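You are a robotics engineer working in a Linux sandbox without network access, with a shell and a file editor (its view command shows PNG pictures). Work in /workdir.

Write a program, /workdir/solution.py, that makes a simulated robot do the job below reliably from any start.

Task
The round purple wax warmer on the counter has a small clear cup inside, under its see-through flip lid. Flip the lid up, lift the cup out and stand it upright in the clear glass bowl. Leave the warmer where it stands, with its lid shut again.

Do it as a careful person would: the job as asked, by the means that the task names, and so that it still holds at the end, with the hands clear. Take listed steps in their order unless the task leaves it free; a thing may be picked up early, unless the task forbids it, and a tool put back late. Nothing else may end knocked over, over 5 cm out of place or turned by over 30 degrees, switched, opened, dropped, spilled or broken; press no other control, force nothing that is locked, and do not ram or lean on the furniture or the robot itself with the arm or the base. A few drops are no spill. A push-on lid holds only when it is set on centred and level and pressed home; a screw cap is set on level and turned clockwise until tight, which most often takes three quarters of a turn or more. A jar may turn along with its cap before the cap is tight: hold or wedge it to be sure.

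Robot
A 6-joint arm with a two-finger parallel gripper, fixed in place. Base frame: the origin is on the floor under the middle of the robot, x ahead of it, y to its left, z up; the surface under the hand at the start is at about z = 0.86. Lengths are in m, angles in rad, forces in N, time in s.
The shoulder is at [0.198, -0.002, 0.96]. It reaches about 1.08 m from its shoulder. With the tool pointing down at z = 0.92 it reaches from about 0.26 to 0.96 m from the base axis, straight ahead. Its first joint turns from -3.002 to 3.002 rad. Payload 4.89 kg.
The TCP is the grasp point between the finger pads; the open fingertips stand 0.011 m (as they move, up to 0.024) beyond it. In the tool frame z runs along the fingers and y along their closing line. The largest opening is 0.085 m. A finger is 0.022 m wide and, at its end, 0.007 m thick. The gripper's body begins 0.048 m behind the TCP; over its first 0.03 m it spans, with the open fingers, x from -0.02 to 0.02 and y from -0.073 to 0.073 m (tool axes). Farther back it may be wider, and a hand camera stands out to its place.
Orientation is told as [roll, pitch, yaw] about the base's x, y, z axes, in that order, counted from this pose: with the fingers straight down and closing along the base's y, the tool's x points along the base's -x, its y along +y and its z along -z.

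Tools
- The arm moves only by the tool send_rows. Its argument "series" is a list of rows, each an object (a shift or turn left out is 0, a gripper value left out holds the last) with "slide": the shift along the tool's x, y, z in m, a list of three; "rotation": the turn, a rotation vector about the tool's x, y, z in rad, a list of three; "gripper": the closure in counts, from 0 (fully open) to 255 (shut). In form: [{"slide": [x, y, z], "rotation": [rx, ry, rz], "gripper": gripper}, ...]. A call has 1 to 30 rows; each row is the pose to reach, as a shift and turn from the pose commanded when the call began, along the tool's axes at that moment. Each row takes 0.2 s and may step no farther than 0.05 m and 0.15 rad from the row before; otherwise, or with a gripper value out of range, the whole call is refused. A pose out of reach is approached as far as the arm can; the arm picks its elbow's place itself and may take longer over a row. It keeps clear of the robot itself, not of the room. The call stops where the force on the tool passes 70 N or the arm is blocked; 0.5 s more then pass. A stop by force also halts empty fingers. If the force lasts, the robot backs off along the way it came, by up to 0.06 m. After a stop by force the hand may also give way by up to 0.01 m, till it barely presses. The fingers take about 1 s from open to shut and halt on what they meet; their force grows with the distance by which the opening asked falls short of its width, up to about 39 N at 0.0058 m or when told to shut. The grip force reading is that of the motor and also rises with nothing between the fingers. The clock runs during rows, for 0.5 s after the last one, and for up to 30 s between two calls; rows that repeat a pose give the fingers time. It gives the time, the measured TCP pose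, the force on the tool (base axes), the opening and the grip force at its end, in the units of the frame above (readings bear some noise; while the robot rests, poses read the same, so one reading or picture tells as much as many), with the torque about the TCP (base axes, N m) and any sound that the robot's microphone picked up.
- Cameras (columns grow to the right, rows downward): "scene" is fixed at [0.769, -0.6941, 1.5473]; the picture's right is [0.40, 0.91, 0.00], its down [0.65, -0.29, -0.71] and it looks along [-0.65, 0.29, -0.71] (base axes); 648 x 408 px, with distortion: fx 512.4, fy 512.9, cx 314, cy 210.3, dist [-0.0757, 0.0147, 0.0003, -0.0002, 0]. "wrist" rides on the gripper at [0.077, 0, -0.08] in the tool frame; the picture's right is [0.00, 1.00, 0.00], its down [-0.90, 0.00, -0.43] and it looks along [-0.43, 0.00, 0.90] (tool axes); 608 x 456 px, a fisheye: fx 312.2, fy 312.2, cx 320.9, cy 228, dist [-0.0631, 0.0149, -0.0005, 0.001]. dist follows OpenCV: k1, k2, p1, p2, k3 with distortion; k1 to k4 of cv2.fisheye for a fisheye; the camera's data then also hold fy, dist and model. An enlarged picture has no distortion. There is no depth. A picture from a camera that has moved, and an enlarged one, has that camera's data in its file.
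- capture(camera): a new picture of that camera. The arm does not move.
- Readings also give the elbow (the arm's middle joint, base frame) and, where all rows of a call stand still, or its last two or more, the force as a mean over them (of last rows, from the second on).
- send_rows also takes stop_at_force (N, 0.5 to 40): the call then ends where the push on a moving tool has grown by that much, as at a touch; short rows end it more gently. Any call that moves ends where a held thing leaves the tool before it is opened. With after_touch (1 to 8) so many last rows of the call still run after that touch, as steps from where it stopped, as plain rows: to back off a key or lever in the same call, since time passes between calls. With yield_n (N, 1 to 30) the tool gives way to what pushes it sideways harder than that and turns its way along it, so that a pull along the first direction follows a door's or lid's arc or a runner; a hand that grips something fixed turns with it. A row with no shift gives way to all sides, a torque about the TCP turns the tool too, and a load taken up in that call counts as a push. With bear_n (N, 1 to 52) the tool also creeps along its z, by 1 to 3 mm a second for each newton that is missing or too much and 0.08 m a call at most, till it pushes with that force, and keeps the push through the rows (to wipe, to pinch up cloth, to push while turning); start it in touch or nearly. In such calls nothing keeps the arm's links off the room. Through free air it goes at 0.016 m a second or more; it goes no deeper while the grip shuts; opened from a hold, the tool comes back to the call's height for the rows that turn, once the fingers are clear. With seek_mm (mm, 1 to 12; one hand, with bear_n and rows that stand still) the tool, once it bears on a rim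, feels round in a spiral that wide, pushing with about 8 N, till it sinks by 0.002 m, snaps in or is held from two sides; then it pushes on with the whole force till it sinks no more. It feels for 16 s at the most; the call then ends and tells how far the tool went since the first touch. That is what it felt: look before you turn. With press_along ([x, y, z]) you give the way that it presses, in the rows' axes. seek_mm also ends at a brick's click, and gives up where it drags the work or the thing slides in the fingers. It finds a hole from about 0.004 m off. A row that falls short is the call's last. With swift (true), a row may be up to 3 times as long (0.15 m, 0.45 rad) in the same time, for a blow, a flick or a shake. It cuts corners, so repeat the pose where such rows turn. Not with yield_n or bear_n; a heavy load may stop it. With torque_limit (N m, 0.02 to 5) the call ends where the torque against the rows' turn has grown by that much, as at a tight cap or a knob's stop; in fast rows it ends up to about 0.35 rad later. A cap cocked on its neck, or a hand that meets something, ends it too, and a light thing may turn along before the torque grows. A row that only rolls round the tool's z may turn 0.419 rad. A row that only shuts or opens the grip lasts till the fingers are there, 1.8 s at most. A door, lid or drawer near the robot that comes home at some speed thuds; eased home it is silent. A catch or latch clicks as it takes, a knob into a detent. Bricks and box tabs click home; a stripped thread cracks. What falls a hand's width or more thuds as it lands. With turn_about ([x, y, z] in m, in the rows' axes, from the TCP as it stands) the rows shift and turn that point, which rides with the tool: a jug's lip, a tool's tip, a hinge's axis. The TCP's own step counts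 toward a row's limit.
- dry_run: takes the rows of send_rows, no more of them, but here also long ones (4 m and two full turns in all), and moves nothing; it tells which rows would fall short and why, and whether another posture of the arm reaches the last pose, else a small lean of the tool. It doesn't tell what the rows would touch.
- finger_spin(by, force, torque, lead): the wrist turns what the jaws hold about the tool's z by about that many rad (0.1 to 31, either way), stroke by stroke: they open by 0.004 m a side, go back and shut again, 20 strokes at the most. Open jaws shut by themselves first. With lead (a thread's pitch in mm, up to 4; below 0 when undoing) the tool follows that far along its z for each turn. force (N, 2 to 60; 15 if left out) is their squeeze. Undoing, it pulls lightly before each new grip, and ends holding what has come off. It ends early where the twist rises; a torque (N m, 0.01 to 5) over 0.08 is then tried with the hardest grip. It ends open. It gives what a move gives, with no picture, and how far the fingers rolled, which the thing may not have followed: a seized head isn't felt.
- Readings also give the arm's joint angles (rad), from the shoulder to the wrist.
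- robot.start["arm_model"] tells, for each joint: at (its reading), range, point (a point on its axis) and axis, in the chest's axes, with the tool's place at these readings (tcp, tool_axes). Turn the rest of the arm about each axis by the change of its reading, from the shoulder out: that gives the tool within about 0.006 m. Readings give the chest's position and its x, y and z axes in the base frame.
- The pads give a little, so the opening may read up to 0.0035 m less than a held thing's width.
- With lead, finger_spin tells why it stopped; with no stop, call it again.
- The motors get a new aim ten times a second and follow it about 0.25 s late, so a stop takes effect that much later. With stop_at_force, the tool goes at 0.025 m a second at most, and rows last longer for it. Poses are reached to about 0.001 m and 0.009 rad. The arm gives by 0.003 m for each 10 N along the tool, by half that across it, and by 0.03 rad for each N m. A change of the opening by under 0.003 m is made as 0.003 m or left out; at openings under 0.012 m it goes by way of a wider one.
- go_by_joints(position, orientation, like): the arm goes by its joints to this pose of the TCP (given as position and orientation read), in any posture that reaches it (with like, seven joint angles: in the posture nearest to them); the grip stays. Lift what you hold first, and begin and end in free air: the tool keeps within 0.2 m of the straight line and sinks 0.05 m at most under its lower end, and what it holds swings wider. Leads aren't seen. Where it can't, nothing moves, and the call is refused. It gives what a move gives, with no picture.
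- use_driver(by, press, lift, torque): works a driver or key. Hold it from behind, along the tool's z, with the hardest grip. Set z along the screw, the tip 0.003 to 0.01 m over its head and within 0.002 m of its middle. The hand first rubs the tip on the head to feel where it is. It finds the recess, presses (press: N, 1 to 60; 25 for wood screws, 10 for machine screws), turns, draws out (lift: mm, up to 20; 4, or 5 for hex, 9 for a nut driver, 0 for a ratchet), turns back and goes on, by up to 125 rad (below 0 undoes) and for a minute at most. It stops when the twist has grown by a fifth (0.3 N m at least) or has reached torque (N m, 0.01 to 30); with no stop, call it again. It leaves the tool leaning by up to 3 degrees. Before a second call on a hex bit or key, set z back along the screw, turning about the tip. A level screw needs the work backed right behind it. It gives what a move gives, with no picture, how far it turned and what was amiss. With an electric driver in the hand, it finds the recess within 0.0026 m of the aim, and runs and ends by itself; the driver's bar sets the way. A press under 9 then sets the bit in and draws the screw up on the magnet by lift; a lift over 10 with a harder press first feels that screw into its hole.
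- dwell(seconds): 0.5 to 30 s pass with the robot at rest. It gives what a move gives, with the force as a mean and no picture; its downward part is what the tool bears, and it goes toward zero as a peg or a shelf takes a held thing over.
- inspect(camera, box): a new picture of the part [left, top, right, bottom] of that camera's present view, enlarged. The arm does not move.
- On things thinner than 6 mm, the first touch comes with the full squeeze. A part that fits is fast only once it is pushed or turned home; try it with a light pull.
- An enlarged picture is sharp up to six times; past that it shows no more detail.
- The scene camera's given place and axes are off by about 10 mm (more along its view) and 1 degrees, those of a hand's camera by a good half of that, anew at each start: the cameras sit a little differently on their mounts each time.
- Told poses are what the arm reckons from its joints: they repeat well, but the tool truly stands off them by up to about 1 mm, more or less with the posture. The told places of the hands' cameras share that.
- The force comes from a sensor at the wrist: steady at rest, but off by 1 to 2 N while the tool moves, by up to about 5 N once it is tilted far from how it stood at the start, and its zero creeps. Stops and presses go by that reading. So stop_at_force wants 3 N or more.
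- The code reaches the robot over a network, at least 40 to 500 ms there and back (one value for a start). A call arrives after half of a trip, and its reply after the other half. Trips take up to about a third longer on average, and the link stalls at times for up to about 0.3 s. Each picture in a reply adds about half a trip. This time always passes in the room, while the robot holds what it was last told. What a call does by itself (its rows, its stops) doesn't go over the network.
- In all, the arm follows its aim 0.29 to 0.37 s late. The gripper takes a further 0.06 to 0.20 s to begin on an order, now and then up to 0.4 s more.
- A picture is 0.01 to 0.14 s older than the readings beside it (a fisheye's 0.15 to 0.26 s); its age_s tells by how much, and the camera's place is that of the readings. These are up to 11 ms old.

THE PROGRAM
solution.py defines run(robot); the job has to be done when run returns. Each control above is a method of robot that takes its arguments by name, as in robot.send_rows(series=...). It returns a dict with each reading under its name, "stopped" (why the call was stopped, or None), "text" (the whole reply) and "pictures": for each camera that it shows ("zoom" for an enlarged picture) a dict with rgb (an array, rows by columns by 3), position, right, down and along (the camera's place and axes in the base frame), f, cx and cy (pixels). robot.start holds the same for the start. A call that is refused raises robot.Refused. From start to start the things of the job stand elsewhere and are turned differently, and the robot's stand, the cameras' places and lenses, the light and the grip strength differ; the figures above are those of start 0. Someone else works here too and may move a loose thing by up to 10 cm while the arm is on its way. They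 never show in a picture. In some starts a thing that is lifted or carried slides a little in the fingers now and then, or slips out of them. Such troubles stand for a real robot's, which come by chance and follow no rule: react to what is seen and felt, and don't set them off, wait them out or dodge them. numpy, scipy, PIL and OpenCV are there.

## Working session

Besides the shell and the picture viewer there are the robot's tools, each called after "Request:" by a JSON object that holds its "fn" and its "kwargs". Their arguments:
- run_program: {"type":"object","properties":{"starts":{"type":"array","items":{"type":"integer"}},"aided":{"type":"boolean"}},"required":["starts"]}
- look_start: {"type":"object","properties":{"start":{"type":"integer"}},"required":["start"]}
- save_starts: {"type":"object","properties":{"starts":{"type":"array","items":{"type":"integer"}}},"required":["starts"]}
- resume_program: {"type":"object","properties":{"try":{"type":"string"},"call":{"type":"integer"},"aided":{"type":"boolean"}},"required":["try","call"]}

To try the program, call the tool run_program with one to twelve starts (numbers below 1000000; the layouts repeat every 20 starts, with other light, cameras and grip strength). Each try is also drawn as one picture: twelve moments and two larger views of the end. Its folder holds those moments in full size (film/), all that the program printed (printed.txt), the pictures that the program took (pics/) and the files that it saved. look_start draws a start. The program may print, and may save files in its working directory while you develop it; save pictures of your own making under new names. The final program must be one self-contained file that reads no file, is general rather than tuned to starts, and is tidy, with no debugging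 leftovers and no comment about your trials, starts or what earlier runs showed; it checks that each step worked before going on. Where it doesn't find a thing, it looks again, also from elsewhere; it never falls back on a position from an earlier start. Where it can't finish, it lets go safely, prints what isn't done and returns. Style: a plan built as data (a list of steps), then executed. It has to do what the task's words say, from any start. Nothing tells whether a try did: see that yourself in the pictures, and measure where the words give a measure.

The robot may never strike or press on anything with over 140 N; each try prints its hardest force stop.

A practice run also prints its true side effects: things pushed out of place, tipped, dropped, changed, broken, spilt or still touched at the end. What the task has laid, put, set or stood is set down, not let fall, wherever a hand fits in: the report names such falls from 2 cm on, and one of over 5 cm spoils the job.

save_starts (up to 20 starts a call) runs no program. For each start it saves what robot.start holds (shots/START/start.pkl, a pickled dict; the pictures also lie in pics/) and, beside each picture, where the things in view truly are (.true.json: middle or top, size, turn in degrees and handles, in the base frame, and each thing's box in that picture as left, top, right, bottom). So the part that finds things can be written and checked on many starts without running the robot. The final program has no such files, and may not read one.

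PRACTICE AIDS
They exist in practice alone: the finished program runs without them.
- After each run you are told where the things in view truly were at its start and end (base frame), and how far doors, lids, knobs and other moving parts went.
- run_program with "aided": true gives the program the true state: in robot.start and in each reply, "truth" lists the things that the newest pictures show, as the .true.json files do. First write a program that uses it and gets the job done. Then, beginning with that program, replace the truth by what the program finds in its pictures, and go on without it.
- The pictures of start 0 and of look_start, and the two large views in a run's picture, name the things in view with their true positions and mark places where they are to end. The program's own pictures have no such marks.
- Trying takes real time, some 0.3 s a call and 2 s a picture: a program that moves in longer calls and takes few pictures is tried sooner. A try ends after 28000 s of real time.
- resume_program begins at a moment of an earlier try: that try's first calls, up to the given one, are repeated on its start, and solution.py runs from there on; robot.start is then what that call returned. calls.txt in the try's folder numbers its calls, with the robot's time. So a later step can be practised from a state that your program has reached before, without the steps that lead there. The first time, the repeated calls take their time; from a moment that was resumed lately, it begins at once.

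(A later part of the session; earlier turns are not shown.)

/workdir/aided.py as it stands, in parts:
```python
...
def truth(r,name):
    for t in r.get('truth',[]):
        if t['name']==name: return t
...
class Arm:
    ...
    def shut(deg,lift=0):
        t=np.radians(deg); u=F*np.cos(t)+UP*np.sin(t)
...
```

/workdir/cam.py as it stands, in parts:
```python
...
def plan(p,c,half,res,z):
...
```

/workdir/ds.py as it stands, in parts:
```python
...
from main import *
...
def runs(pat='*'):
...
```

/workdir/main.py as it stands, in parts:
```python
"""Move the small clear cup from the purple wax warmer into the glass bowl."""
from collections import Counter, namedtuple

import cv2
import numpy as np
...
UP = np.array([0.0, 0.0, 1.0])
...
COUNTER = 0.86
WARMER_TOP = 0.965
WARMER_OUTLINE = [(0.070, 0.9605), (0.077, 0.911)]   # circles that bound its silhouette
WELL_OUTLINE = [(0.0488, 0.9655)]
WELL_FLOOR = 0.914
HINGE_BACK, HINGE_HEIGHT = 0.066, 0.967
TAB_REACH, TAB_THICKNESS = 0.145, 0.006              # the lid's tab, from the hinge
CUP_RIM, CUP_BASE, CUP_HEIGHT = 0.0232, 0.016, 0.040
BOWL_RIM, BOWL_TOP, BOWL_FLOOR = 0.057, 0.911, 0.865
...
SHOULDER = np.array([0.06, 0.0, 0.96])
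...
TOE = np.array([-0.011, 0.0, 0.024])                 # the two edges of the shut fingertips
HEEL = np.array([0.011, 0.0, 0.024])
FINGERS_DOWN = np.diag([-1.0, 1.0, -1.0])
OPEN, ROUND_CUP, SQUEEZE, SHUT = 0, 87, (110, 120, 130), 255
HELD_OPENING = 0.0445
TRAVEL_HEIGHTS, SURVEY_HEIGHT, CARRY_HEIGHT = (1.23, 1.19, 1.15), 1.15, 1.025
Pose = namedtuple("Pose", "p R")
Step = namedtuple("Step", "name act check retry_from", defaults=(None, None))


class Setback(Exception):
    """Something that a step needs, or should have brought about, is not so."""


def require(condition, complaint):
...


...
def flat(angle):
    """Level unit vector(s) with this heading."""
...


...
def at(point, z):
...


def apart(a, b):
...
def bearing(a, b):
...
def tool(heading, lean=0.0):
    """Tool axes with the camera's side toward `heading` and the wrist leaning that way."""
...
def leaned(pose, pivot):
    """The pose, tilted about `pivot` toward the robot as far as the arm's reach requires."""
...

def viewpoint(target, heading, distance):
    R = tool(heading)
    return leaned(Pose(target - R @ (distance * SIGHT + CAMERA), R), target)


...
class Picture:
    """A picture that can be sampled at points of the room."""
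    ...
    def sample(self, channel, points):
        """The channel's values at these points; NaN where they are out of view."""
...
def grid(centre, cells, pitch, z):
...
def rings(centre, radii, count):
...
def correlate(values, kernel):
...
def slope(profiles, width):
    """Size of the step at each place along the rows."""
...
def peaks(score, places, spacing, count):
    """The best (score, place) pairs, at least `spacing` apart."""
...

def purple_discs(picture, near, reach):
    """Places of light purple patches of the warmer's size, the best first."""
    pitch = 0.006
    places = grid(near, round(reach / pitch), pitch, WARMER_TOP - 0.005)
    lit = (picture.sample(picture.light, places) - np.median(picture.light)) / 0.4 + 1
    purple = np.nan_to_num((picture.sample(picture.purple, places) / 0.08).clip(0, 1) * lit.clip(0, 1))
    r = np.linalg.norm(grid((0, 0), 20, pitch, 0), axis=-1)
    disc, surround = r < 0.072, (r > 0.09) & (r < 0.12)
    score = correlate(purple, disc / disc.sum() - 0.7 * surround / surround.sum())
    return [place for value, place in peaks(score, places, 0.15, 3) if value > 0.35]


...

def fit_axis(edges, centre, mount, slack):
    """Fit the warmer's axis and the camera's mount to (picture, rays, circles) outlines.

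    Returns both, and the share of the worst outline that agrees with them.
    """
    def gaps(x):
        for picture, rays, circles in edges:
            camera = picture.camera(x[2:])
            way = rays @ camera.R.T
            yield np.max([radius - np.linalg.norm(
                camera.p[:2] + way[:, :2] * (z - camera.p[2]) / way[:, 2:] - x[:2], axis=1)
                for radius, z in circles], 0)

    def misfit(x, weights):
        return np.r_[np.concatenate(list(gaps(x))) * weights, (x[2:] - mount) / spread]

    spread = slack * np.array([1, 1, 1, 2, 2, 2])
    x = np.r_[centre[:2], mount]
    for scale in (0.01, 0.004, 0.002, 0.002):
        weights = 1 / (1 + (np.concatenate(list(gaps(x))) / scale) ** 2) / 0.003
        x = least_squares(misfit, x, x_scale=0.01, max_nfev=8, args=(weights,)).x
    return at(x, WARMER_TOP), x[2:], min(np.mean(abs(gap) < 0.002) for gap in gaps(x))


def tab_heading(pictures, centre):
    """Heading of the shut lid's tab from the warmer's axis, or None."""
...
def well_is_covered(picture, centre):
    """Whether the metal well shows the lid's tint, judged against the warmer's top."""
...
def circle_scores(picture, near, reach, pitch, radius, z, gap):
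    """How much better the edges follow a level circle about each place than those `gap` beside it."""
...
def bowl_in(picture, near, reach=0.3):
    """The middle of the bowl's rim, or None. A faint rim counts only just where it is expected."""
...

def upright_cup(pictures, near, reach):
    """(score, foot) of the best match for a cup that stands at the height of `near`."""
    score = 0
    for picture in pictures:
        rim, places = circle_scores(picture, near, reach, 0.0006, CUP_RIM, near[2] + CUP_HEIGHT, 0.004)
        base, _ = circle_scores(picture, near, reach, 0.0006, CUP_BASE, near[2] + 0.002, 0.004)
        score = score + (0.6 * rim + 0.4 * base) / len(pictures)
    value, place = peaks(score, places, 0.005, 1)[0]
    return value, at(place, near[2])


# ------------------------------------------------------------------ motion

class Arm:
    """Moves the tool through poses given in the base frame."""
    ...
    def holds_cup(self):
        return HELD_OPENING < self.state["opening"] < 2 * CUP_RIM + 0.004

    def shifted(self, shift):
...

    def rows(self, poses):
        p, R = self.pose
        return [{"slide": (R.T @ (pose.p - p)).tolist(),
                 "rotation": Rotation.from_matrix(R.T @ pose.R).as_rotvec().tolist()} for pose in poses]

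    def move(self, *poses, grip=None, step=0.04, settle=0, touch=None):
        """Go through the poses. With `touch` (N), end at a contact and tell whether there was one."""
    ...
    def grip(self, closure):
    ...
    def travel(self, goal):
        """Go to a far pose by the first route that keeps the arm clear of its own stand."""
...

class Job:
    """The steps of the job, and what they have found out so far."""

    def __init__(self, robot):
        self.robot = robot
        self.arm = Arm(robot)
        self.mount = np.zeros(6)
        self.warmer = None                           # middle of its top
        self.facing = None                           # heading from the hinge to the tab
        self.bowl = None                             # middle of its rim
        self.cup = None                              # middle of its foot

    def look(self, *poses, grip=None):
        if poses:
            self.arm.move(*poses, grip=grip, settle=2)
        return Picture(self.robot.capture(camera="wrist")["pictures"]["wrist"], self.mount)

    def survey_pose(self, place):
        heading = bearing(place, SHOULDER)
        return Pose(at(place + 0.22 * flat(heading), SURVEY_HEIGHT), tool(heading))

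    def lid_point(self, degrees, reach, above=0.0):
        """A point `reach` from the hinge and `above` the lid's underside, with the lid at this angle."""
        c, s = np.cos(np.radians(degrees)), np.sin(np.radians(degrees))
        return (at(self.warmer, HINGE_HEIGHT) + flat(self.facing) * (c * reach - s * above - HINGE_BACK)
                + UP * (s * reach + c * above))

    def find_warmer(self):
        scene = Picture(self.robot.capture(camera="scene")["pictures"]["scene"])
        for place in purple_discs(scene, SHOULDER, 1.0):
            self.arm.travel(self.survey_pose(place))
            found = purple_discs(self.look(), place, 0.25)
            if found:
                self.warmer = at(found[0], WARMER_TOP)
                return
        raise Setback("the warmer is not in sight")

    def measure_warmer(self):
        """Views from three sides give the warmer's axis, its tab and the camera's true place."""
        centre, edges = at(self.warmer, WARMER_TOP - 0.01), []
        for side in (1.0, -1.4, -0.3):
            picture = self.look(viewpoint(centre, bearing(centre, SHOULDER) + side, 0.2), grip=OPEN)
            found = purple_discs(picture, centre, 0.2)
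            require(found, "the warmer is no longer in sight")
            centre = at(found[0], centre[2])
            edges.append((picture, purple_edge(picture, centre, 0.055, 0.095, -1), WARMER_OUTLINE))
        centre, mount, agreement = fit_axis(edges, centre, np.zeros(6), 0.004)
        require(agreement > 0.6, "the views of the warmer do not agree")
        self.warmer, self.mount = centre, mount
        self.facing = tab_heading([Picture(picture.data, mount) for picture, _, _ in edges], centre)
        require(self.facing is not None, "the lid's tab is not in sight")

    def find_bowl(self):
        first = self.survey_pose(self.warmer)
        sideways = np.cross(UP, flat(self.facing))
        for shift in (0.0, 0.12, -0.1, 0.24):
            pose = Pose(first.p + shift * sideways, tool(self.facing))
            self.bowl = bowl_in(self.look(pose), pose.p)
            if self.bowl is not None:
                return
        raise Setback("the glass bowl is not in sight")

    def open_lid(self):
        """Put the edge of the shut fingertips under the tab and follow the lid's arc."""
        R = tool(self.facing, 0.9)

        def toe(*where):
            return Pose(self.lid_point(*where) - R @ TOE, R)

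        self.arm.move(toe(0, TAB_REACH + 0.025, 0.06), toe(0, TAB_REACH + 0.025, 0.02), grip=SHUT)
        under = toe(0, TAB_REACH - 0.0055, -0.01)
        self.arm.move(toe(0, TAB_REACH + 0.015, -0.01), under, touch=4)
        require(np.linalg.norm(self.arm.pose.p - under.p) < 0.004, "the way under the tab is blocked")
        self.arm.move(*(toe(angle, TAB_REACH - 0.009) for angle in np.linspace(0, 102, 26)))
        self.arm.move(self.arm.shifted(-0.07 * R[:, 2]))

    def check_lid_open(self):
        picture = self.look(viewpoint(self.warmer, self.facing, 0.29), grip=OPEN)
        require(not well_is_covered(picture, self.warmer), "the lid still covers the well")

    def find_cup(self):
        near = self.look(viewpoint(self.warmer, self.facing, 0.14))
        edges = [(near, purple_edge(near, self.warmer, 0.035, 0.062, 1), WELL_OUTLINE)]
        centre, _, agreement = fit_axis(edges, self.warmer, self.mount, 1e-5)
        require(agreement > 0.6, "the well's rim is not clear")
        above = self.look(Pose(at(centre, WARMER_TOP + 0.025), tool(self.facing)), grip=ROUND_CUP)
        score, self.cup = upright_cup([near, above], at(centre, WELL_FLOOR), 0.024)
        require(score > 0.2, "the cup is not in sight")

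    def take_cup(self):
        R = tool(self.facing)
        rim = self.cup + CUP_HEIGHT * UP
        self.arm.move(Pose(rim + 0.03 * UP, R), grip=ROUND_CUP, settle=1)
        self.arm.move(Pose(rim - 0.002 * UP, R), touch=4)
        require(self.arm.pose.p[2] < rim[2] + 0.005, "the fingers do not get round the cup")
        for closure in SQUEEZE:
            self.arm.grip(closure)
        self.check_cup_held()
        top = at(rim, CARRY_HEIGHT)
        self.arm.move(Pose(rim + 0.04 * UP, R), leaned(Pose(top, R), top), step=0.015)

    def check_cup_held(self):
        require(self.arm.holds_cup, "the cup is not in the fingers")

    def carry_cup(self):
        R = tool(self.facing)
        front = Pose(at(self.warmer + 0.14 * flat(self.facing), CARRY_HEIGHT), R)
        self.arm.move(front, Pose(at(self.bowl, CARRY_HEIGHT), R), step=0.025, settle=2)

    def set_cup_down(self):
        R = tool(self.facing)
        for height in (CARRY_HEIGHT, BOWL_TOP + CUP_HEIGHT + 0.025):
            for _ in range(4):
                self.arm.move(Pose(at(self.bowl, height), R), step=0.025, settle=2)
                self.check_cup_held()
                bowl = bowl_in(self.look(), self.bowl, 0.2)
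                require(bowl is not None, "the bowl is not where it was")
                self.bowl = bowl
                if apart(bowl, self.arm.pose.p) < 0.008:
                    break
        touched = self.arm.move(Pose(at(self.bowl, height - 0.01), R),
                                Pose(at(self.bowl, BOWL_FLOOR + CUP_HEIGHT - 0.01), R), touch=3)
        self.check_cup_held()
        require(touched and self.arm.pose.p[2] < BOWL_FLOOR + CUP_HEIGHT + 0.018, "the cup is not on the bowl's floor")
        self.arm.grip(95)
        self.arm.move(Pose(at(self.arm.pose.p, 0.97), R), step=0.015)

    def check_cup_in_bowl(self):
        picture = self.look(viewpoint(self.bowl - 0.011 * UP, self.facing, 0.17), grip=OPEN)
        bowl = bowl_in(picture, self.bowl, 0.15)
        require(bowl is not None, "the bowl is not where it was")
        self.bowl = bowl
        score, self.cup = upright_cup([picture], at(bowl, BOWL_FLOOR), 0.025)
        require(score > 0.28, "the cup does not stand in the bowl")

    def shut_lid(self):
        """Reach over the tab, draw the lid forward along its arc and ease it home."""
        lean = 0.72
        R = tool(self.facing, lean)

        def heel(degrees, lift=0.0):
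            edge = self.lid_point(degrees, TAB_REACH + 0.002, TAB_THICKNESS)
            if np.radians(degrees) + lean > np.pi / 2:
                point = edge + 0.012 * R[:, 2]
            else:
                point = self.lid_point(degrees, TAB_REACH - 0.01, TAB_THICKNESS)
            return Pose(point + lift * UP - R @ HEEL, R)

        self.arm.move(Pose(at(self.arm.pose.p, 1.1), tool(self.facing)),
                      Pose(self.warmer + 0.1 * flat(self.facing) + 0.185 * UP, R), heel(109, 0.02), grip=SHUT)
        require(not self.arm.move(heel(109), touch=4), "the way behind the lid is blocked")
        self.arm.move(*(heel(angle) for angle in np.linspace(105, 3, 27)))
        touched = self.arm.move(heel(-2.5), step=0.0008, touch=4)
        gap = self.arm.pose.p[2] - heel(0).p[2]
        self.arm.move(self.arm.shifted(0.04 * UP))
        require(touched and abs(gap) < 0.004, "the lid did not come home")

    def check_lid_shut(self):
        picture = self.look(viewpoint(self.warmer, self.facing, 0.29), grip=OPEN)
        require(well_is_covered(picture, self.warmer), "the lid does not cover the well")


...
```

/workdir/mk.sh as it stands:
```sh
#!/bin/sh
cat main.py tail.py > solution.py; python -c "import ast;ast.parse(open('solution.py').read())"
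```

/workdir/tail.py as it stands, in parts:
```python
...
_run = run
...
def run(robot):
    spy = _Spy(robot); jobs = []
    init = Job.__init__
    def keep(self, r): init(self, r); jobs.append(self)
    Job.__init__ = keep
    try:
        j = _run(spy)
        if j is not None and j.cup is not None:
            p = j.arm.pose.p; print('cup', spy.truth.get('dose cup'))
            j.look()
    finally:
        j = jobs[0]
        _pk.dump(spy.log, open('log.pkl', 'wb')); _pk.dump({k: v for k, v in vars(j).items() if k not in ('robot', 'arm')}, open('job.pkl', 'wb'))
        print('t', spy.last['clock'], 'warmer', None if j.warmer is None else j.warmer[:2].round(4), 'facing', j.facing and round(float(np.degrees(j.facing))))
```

```bash
cd /workdir && cp main.py main_v1.py && python - <<'E'
s=open('main.py').read()
def sub(a,b,new):
    global s
    i=s.index(a); j=s.index(b,i) if b else len(s); s=s[:i]+new+s[j:]
sub('HELD_OPENING =','class Setback','''HELD_OPENING = (0.044, 0.0505)
TRAVEL_HEIGHTS, SURVEY_HEIGHT, CARRY_HEIGHT = (1.23, 1.19, 1.15), 1.15, 1.025
ATTEMPTS = 4

Pose = namedtuple("Pose", "p R")
Step = namedtuple("Step", "name act check when retry_from", defaults=(None, None, None))


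''')
sub('def purple_discs','def fit_axis','''def purple_rings(picture, near, reach):
    """Places where light purple runs round a circle of the warmer's size, the best first."""
    pitch = 0.006
    places = grid(near, round(reach / pitch), pitch, WARMER_TOP - 0.005)
    lit = (picture.sample(picture.light, places) - np.median(picture.light)) / 0.4 + 1
    purple = np.nan_to_num((picture.sample(picture.purple, places) / 0.08).clip(0, 1) * lit.clip(0, 1))
    r = np.linalg.norm(grid((0, 0), 20, pitch, 0), axis=-1)
    ring, surround = (r > 0.048) & (r < 0.07), (r > 0.09) & (r < 0.12)
    score = correlate(purple, ring / ring.sum() - 0.7 * surround / surround.sum())
    return [at(place, WARMER_TOP) for value, place in peaks(score, places, 0.15, 3) if value > 0.5]


def purple_edge(picture, centre, radii, sign):
    """Camera rays to where the purple begins (+1) or ends (-1), going out from `centre`."""
    points = rings(centre, np.arange(*radii, 0.0004), EDGE_RAYS)
    purple = picture.sample(picture.purple, points).clip(-0.15, 0.25)
    step = sign * slope(np.nan_to_num(purple), 3)
    clear = (step.max(1) > 0.05) & ~np.isnan(purple).any(1)
    camera = picture.camera(picture.mount)
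    return (points[np.arange(EDGE_RAYS), step.argmax(1)][clear] - camera.p) @ camera.R


def body_edge(picture, centre):
    return Edge(picture, purple_edge(picture, centre - 0.01 * UP, (0.055, 0.095), -1), WARMER_OUTLINE)


def well_edge(picture, centre):
    return Edge(picture, purple_edge(picture, centre, (0.035, 0.062), 1), WELL_OUTLINE)


''')
s=s.replace('ATTEMPTS = 4\n','\nATTEMPTS = 4                                         # tries of one step\nEDGE_RAYS = 90\n').replace('Step = namedtuple','Edge = namedtuple("Edge", "picture rays circles")\nStep = namedtuple')
s=s.replace('def fit_axis(edges, centre, mount, slack):','def fit_axis(edges, centre, mount, slack=1e-5):')
s=s.replace('''the camera's mount to (picture, rays, circles) outlines.

    Returns both, and the share of the worst outline that agrees with them.''','''the camera's mount, which may give by `slack`, to these edges.

    Returns both, and whether most of every edge agrees with them.''')
s=s.replace("x[2:], min(np.mean(abs(gap) < 0.002) for gap in gaps(x))","x[2:], all(np.sum(abs(gap) < 0.002) > 0.55 * EDGE_RAYS for gap in gaps(x))")
sub('def upright_cup','# ------------------------------------------------------------------ motion','''def upright_cup(pictures, near, reach, least):
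    """The foot of a clear cup that stands at the height of `near` and scores `least`, or None."""
    pitch = max(0.0006, reach / 120)
    scores = []
    for picture in pictures:
        rim, places = circle_scores(picture, near, reach, pitch, CUP_RIM, near[2] + CUP_HEIGHT, 0.004)
        base, feet = circle_scores(picture, near, reach, pitch, CUP_BASE, near[2] + 0.002, 0.004)
        colourless = picture.sample(picture.grey, feet) > np.median(picture.grey) - 0.2
        scores.append((0.6 * rim + 0.4 * base) * colourless)
    score, place = peaks(np.mean(scores, 0), places, 0.005, 1)[0]
    return at(place, near[2]) if score > least else None


def clutter(picture, place, heading):
    """Share of the room that the knuckles need at `place` where something hides the counter."""
    ahead, aside = flat(heading), flat(heading + np.pi / 2)
    knuckles = (at(place, COUNTER + 0.085) + np.linspace(-0.02, 0.02, 5)[:, None, None] * ahead
                + np.outer([-1, 1], np.linspace(0.045, 0.08, 8)).reshape(-1, 1) * aside)
    counter = grid(place, 30, 0.005, COUNTER)
    tint = [picture.sample(channel, knuckles) - np.nanmedian(picture.sample(channel, counter))
            for channel in (picture.grey, picture.purple)]
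    return 1 - np.mean(np.hypot(*tint) < 0.3)


''')
s=s.replace('return HELD_OPENING < self.state["opening"] < 2 * CUP_RIM + 0.004','return HELD_OPENING[0] < self.state["opening"] < HELD_OPENING[1]')
sub('class Job:',None,'''class Job:
    """The steps of the job, and what they have found out so far."""

    def __init__(self, robot):
        self.robot = robot
        self.arm = Arm(robot)
        self.mount = np.zeros(6)
        self.warmer = None                           # middle of its top
        self.facing = None                           # heading from the hinge to the tab
        self.lid_moved = False
        self.bowl = None                             # middle of its rim
        self.overview = None                         # picture of the bowl among its neighbours
        self.cup = None                              # its foot, where it was last seen or held
        self.seat = None                             # "well", "hand", "counter" or "bowl"

    def look(self, *poses, grip=None):
        if poses:
            self.arm.move(*poses, grip=grip, settle=2)
        return Picture(self.robot.capture(camera="wrist")["pictures"]["wrist"], self.mount)

    def back_off(self):
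        """Draw the hand back along the fingers and up, clear of whatever it was at."""
        p, R = self.arm.pose
        if self.seat == "hand":
            self.cup = at(p, COUNTER)
        if p[2] < CARRY_HEIGHT:
            p = p - (CARRY_HEIGHT - p[2]) * R[:, 2]
            with suppress(Setback, self.robot.Refused):
                self.arm.move(leaned(Pose(p, R), p), step=0.015)

    # The warmer

    def sightings(self):
        """Likely places of the warmer: from the scene camera, then from the hand as it looks about."""
        scene = Picture(self.robot.capture(camera="scene")["pictures"]["scene"])
        yield from purple_rings(scene, SHOULDER, 1.0)
        ahead = bearing(SHOULDER, self.robot.start["position"])
        for heading in ahead + np.array([0.0, 0.5, -0.5, 1.0, -1.0]):
            with suppress(Setback):
                self.arm.travel(Pose(at(SHOULDER + 0.55 * flat(heading), TRAVEL_HEIGHTS[0]), tool(heading + np.pi)))
                yield from purple_rings(self.look(), self.arm.pose.p, 0.45)

    def find_warmer(self):
        for place in self.sightings():
            self.arm.travel(survey_pose(place))
            found = purple_rings(self.look(), place, 0.25)
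            if found:
                self.warmer = found[0]
                return
        raise Setback("the warmer is not in sight")

    def measure_warmer(self):
        """Views from three sides give the warmer's axis, its tab and the camera's true place."""
        centre, edges = self.warmer, []
        for side in (1.0, -1.4, -0.3):
            picture = self.look(viewpoint(centre, bearing(centre, SHOULDER) + side, 0.19), grip=OPEN)
            found = purple_rings(picture, centre, 0.2)
            require(found, "the warmer is no longer in sight")
            centre = found[0]
            edges.append(body_edge(picture, centre))
        centre, mount, agreed = fit_axis(edges, centre, np.zeros(6), slack=0.004)
        require(agreed, "the views of the warmer do not agree")
        facing = tab_heading([Picture(edge.picture.data, mount) for edge in edges], centre)
        require(facing is not None, "the lid's tab is not in sight")
        self.warmer, self.facing, self.mount = centre, facing, mount

    def view_warmer(self):
        """Look down on the warmer from beyond the lid's sweep, and follow it if it has been moved."""
        for side in (0.0, 0.4, -0.4):
            pose = viewpoint(self.warmer, self.facing + side, 0.29)
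            picture = self.look(self.arm.raised(1.1), pose, grip=OPEN)
            for guess in [self.warmer] + purple_rings(picture, self.warmer, 0.2):
                centre, _, agreed = fit_axis([body_edge(picture, guess)], guess, self.mount)
                if agreed and apart(centre, self.warmer) < 0.004:
                    return picture
                if agreed:
                    self.warmer = centre
                    break
        raise Setback("the warmer is not where it was")

    # The lid

    def lid_point(self, degrees, reach, above=0.0):
        """A point `reach` from the hinge and `above` the lid's underside, with the lid at this angle."""
        c, s = np.cos(np.radians(degrees)), np.sin(np.radians(degrees))
        return (at(self.warmer, HINGE_HEIGHT) + flat(self.facing) * (c * reach - s * above - HINGE_BACK)
                + UP * (s * reach + c * above))

    def open_lid(self):
        """Put the edge of the shut fingertips under the tab and follow the lid's arc."""
        measured = self.warmer
        self.view_warmer()
        if apart(measured, self.warmer) > 0:
            self.measure_warmer()
        R = tool(self.facing, 0.9)

        def toe(*where):
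            return Pose(self.lid_point(*where) - R @ TOE, R)

        self.arm.move(toe(35, TAB_REACH + 0.035), toe(0, TAB_REACH + 0.025, 0.02), grip=SHUT)
        under = toe(0, TAB_REACH - 0.0055, -0.01)
        self.arm.move(toe(0, TAB_REACH + 0.015, -0.01), under, touch=4)
        require(np.linalg.norm(self.arm.pose.p - under.p) < 0.004, "the way under the tab is blocked")
        self.lid_moved = True
        self.arm.move(*(toe(degrees, TAB_REACH - 0.009) for degrees in np.linspace(0, 102, 26)))
        self.arm.move(self.arm.shifted(-0.07 * R[:, 2]))

    def check_lid_open(self):
        picture = self.view_warmer()
        require(not well_is_covered(picture, self.warmer), "the lid still covers the well")
        across = np.linspace(-0.008, 0.008, 5)[:, None] * flat(self.facing + np.pi / 2)
        tabs = np.array([self.lid_point(degrees, TAB_REACH - 0.008) + across for degrees in range(92, 108, 2)])
        require((picture.sample(picture.purple, tabs).min(1) > 0.06).any(), "the lid does not stand upright")

    def shut_lid(self):
        """Reach over the tab, draw the lid forward along its arc and ease it home."""
        self.view_warmer()
        lean = 0.72
        R = tool(self.facing, lean)

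        def heel(degrees, lift=0.0):
            if np.radians(degrees) + lean > np.pi / 2:       # the finger's side lies on the tab's edge
                point = self.lid_point(degrees, TAB_REACH + 0.002, TAB_THICKNESS) + 0.012 * R[:, 2]
            else:                                            # its tip lies on the tab's top
                point = self.lid_point(degrees, TAB_REACH - 0.01, TAB_THICKNESS)
            return Pose(point + lift * UP - R @ HEEL, R)

        self.arm.move(heel(70, 0.05), heel(100, 0.035), heel(109, 0.015), grip=SHUT)
        require(not self.arm.move(heel(109), touch=4), "the way behind the lid is blocked")
        self.arm.move(*(heel(degrees) for degrees in np.linspace(105, 4, 27)))
        touched = self.arm.move(heel(-2.5), step=0.0008, touch=4)
        gap = self.arm.pose.p[2] - heel(0).p[2]
        self.arm.move(self.arm.shifted(0.04 * UP))
        require(touched and abs(gap) < 0.004, "the lid did not come home")

    def check_lid_shut(self):
        require(well_is_covered(self.view_warmer(), self.warmer), "the lid does not cover the well")
        self.lid_moved = False

    # The bowl

    def find_bowl(self):
        for side in (0.0, 0.4, -0.4):
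            picture = self.look(self.arm.raised(1.1), survey_pose(self.warmer, side))
            bowl = bowl_in(picture, self.arm.pose.p, 0.35)
            if bowl is not None:
                self.bowl, self.overview = bowl, picture
                return
        raise Setback("the glass bowl is not in sight")

    def roomy_tool(self, place):
        """The tool pointing down, turned so that its knuckles keep clear of what stands near `place`."""
        picture = Picture(self.overview.data, self.mount)
        side = min((0.0, 0.4, -0.4, 0.8, -0.8),
                   key=lambda side: clutter(picture, place, self.facing + side) + 0.1 * abs(side))
        return tool(self.facing + side)

    # The cup

    def search_well(self):
        pictures = [self.look(self.arm.raised(CARRY_HEIGHT), viewpoint(self.warmer, self.facing, 0.145), grip=OPEN)]
        centre, _, agreed = fit_axis([well_edge(pictures[0], self.warmer)], self.warmer, self.mount)
        if not agreed or apart(centre, self.warmer) > 0.005:
            self.view_warmer()
            raise Setback("the well is not where it was")
        for pose in (Pose(centre + 0.025 * UP, tool(self.facing)),
                     viewpoint(centre, self.facing + 0.5, 0.19), viewpoint(centre, self.facing - 0.5, 0.19)):
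            pictures.append(self.look(pose, grip=ROUND_CUP))
            foot = upright_cup(pictures, at(centre, WELL_FLOOR), 0.025, 0.24)
            if foot is not None:
                return foot
        return None

    def search_bowl(self):
        for side in (0.0, 0.5):
            pose = viewpoint(self.bowl, self.facing + side, 0.16)
            picture = self.look(self.arm.raised(pose.p[2]), pose, grip=OPEN)
            bowl = bowl_in(picture, self.bowl, 0.15)
            if bowl is not None:
                self.bowl = bowl
                foot = upright_cup([picture], at(bowl, BOWL_FLOOR), 0.022, 0.28)
                if foot is not None:
                    return foot
        return None

    def search_counter(self):
        """Look along the stretch over which the cup has been carried."""
        for place in (self.cup, self.before_warmer(), self.bowl):
            if apart(place, self.warmer) < 0.13:
                continue
            pose = Pose(at(place, CARRY_HEIGHT + 0.02), tool(self.facing))
            picture = self.look(self.arm.raised(pose.p[2]), pose, grip=OPEN)
            foot = upright_cup([picture], at(place, COUNTER), 0.12, 0.25)
            if foot is not None:
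                picture = self.look(Pose(at(foot, CARRY_HEIGHT - 0.03), self.roomy_tool(foot)))
                foot = upright_cup([picture], foot, 0.015, 0.28)
            if foot is not None and apart(foot, self.bowl) > BOWL_RIM:
                return foot
        return None

    def find_cup(self):
        """Look in the well; if the cup has left the fingers on the way, look nearest to that place first."""
        searches = [(0.0, "well", self.search_well)]
        if self.cup is not None:
            searches = [(apart(self.cup, self.warmer), "well", self.search_well),
                        (apart(self.cup, self.bowl), "bowl", self.search_bowl),
                        (BOWL_RIM, "counter", self.search_counter)]
        self.seat = None
        for _, seat, search in sorted(searches):
            foot = search()
            if foot is not None:
                self.cup, self.seat = foot, seat
                return
        raise Setback("no upright cup is in sight")

    def cup_is_near_wall(self):
        return self.seat == "well" and apart(self.cup, self.warmer) > 0.006

    def centre_cup(self):
        """Slide the cup to the middle of the well with the shut fingers inside it."""
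        R = tool(self.facing)
        height = WELL_FLOOR + TOE[2] + 0.012
        beyond = self.warmer + 0.004 * flat(bearing(self.cup, self.warmer))
        self.arm.move(Pose(at(self.cup, WARMER_TOP + 0.03), R), grip=SHUT, settle=5)
        require(not self.arm.move(Pose(at(self.cup, height), R), touch=4), "the fingers do not get into the cup")
        self.arm.move(Pose(at(beyond, height), R), touch=4)
        self.arm.move(Pose(at(self.warmer, height), R), Pose(self.warmer + 0.04 * UP, R), step=0.01)

    def check_cup_centred(self):
        self.find_cup()
        require(not self.cup_is_near_wall(), "the cup still stands near the well's wall")

    def before_warmer(self):
        return at(self.warmer + 0.14 * flat(self.facing), CARRY_HEIGHT)

    def take_cup(self):
        in_well = self.seat == "well"
        R = tool(self.facing) if in_well else self.roomy_tool(self.cup)
        rim = self.cup + CUP_HEIGHT * UP
        self.arm.move(Pose(rim + 0.035 * UP, R), grip=ROUND_CUP, settle=2)
        self.arm.move(Pose(rim - 0.002 * UP, R), touch=4)
        require(self.arm.pose.p[2] < rim[2] + 0.005, "the fingers do not get round the cup")
        for closure in SQUEEZE:
            self.arm.grip(closure)
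        if not self.arm.holds_cup:
            self.arm.grip(ROUND_CUP)
            raise Setback("the fingers did not close on the cup")
        self.seat = "hand"
        top = at(rim, CARRY_HEIGHT)
        self.arm.move(Pose(rim + 0.04 * UP, R), leaned(Pose(top, R), top), step=0.015)
        if in_well:
            self.check_cup_held()
            self.arm.move(Pose(self.before_warmer(), R), step=0.025)

    def check_cup_held(self):
        require(self.arm.holds_cup, "the cup is no longer in the fingers")

    def hover_over_bowl(self, height):
        """Hold the cup over the bowl's middle; tell whether a picture from there bears that out."""
        self.arm.move(Pose(at(self.bowl, height), self.roomy_tool(self.bowl)), step=0.025, settle=2)
        self.check_cup_held()
        bowl = bowl_in(self.look(), self.bowl, 0.2)
        if bowl is None:
            self.find_bowl()
            return False
        self.bowl = bowl
        return apart(bowl, self.arm.pose.p) < 0.015

    def let_down(self, place, floor):
        """Lower the cup until it stands on a floor at this height, and let it go."""
        R = self.arm.pose.R
        self.arm.move(Pose(at(place, self.arm.pose.p[2] - 0.01), R),
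                      Pose(at(place, floor + CUP_HEIGHT - 0.012), R), touch=3)
        self.check_cup_held()
        require(self.arm.pose.p[2] < floor + CUP_HEIGHT + 0.018, "the cup meets something on its way down")
        self.arm.grip(RELEASE)
        self.cup, self.seat = at(place, floor), None
        self.arm.move(self.arm.shifted(0.065 * UP), step=0.015)

    def set_cup_in_bowl(self):
        for _ in range(ATTEMPTS):
            if self.hover_over_bowl(CARRY_HEIGHT) and self.hover_over_bowl(BOWL_TOP + CUP_HEIGHT + 0.025):
                self.let_down(self.bowl, BOWL_FLOOR)
                return
            self.arm.move(self.arm.raised(CARRY_HEIGHT), step=0.025)
        raise Setback("the bowl does not stay in sight")

    def check_cup_in_bowl(self):
        foot = self.search_bowl()
        require(foot is not None, "the cup does not stand in the bowl")
        self.cup, self.seat = foot, "bowl"

    def put_cup_back(self):
        top, R = at(self.warmer, CARRY_HEIGHT), tool(self.facing)
        self.arm.move(Pose(self.before_warmer(), R), leaned(Pose(top, R), top), Pose(top - 0.03 * UP, R), step=0.025)
        self.let_down(self.warmer, WELL_FLOOR)

    def clear_hand(self):
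        self.arm.move(self.arm.raised(1.1))


PLAN = [
    Step("find the warmer", Job.find_warmer),
    Step("find the bowl", Job.find_bowl),
    Step("measure the warmer", Job.measure_warmer, retry_from="find the warmer"),
    Step("flip the lid up", Job.open_lid, Job.check_lid_open),
    Step("find the cup", Job.find_cup, when=lambda job: not job.arm.holds_cup),
    Step("centre the cup in the well", Job.centre_cup, Job.check_cup_centred,
         when=Job.cup_is_near_wall, retry_from="find the cup"),
    Step("lift the cup out", Job.take_cup, Job.check_cup_held,
         when=lambda job: job.seat in ("well", "counter"), retry_from="find the cup"),
    Step("stand the cup in the bowl", Job.set_cup_in_bowl, Job.check_cup_in_bowl,
         when=lambda job: job.seat == "hand", retry_from="find the cup"),
    Step("shut the lid", Job.shut_lid, Job.check_lid_shut),
]

# What is left to do for safety when the plan cannot be finished.
WIND_UP = [
    Step("put the cup back in the well", Job.put_cup_back, when=lambda job: job.arm.holds_cup),
    Step("shut the lid", Job.shut_lid, Job.check_lid_shut, when=lambda job: job.lid_moved),
    Step("take the hand clear", Job.clear_hand),
]


def execute(job, plan):
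    """Run the steps in order, going back after a setback. Returns the names of those left undone."""
    names = [step.name for step in plan]
    setbacks = Counter()
    index = 0
    while index < len(plan):
        step = plan[index]
        try:
            if step.when is None or step.when(job):
                step.act(job)
                if step.check:
                    step.check(job)
            index += 1
        except (Setback, job.robot.Refused) as setback:
            print(f"Setback while trying to {step.name}: {setback}")
            job.back_off()
            setbacks[step.name] += 1
            if setbacks[step.name] == ATTEMPTS:
                return names[index:]
            index = names.index(step.retry_from or step.name)
    return []


def run(robot):
    job = Job(robot)
    if not execute(job, PLAN):
        print("Done: the cup stands in the bowl and the warmer's lid is shut.")
        return
    execute(job, WIND_UP)
    if job.seat != "bowl":
        print("Not done: the cup does not stand in the bowl.")
    if job.lid_moved:
        print("Not done: the warmer's lid is not known to be shut.")
''')
s=s.replace('from collections import Counter, namedtuple\n','from collections import Counter, namedtuple\nfrom contextlib import suppress\n')
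s=s.replace('OPEN, ROUND_CUP, SQUEEZE, SHUT = 0, 87, (110, 120, 130), 255','OPEN, ROUND_CUP, RELEASE, SQUEEZE, SHUT = 0, 87, 95, (110, 120, 130), 255')
s=s.replace('''def viewpoint(''','''def survey_pose(warmer, side=0.0):
    """A pose over the counter between the warmer and the robot, turned about the warmer by `side`."""
    heading = bearing(warmer, SHOULDER) + side
    return Pose(at(warmer + 0.22 * flat(heading), SURVEY_HEIGHT), tool(heading))


def viewpoint(''')
s=s.replace('''    def rows(self, poses):''','''    def raised(self, height):
        """The present pose, at this height if it is lower."""
        p, R = self.pose
        top = at(p, max(p[2], height))
        return leaned(Pose(top, R), top)

    def rows(self, poses):''')
open('main.py','w').write(s)
t=open('tail.py').read()
t=t.replace("""        j = _run(spy)
        if j is not None and j.cup is not None:
            p = j.arm.pose.p; print('cup', spy.truth.get('dose cup'))
            j.look()
""","""        _run(spy)
""")
t=t.replace("if k not in ('robot', 'arm')}","if k not in ('robot', 'arm', 'overview')}")
open('tail.py','w').write(t)
E
./mk.sh; cat > w2.py <<'E'
from ds import *
import main
A={}; CL=[]; CU=[]; TB=[]
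class R: start={}
for n,L,J in runs('01[234]*'):
    if J['warmer'] is None: continue
    j=Job(R); j.__dict__.update(J); W=J['warmer']
    for e in L:
        if e['pic']['model']!='fisheye': continue
        p=Picture(e['pic'],J['mount'])
        if e['tag'] in('measure_warmer','check_lid_open','check_lid_shut'): A.setdefault(e['tag'],[]).append(fit_axis([body_edge(p,W)],W,J['mount'])[2])
        if e['tag']=='find_cup' and e['opening']>0.08: A.setdefault('well',[]).append(fit_axis([well_edge(p,W)],W,J['mount'])[2])
        if e['tag']=='check_lid_open':
            across = np.linspace(-0.008, 0.008, 5)[:, None] * flat(j.facing + np.pi / 2)
            TB.append(p.sample(p.purple,np.array([j.lid_point(d,TAB_REACH-0.008)+across for d in range(92,108,2)])).min(1).max())
        if e['tag']=='find_warmer':
            b=bowl_in(p,e['p'],0.35); print(n,'bowl',None if b is None else round(apart(b,J['bowl']),4),[round(float(clutter(p,J['bowl'],J['facing']+s)),2) for s in(0,.4,-.4,.8,-.8)],end=' ')
    P=[Picture(e['pic'],J['mount']) for e in L if e['tag']=='find_cup']; f=upright_cup(P,at(W,WELL_FLOOR),0.025,0.24)
    P=[Picture(e['pic'],J['mount']) for e in L if e['tag']=='check_cup_in_bowl']; g=upright_cup(P,at(J['bowl'],BOWL_FLOOR),0.022,0.28) if P else None
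    print('cup',f is not None and round(apart(f,W),4),g is not None)
print({k:(sum(v),len(v)) for k,v in A.items()},np.sort(TB)[:4])
E
python w2.py
```

```text
012_start10 bowl 0.0018 [0.0, 0.04, 0.04, 0.04, 0.03] cup 0.0 True
012_start3 bowl 0.0014 [0.0, 0.0, 0.0, 0.0, 0.01] cup 0.0013 True
013_start11 bowl 0.0018 [0.0, 0.0, 0.0, 0.01, 0.01] cup 0.0006 True
013_start12 bowl 0.0012 [0.0, 0.0, 0.03, 0.01, 0.15] cup 0.0006 True
013_start13 bowl 0.0013 [0.15, 0.19, 0.11, 0.19, 0.06] cup 0.0006 True
013_start14 bowl 0.0003 [0.01, 0.0, 0.11, 0.0, 0.09] cup 0.0 True
013_start15 bowl 0.0016 [0.06, 0.21, 0.14, 0.25, 0.35] cup 0.0008 True
013_start16 bowl 0.0007 [0.09, 0.06, 0.28, 0.1, 0.15] cup 0.0018 True
013_start17 bowl 0.0025 [0.0, 0.05, 0.0, 0.18, 0.07] cup 0.0006 True
013_start18 bowl 0.0003 [0.0, 0.03, 0.18, 0.05, 0.38] cup 0.0012 False
013_start19 bowl 0.0016 [0.0, 0.01, 0.0, 0.03, 0.0] cup 0.0008 True
013_start9 bowl 0.0011 [0.0, 0.0, 0.0, 0.11, 0.06] cup 0.0006 True
014_start18 bowl 0.0018 [0.0, 0.01, 0.2, 0.06, 0.39] cup 0.0012 True
014_start20 bowl 0.0009 [0.01, 0.0, 0.01, 0.0, 0.09] cup 0.0012 True
014_start22 bowl 0.0007 [0.05, 0.0, 0.3, 0.03, 0.45] cup 0.0006 True
014_start23 bowl 0.0015 [0.0, 0.0, 0.0, 0.0, 0.04] cup 0.0006 True
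014_start24 bowl 0.0005 [0.0, 0.0, 0.0, 0.0, 0.0] cup 0.0 True
014_start25 bowl 0.0011 [0.0, 0.0, 0.01, 0.01, 0.05] cup 0.0006 True
014_start26 bowl 0.0001 [0.0, 0.0, 0.0, 0.0, 0.01] cup 0.0012 True
014_start27 bowl 0.0012 [0.04, 0.09, 0.0, 0.1, 0.0] cup 0.0 True
014_start28 bowl 0.0009 [0.04, 0.0, 0.04, 0.01, 0.0] cup 0.0006 True
014_start29 bowl 0.0013 [0.0, 0.05, 0.0, 0.07, 0.0] cup 0.0 True
014_start30 bowl 0.0016 [0.0, 0.06, 0.07, 0.1, 0.07] cup 0.0 True
{'measure_warmer': (69, 69), 'check_lid_open': (23, 23), 'well': (23, 23), 'check_lid_shut': (22, 22)} [0.13289058 0.14163986 0.1617659  0.16511467]
```

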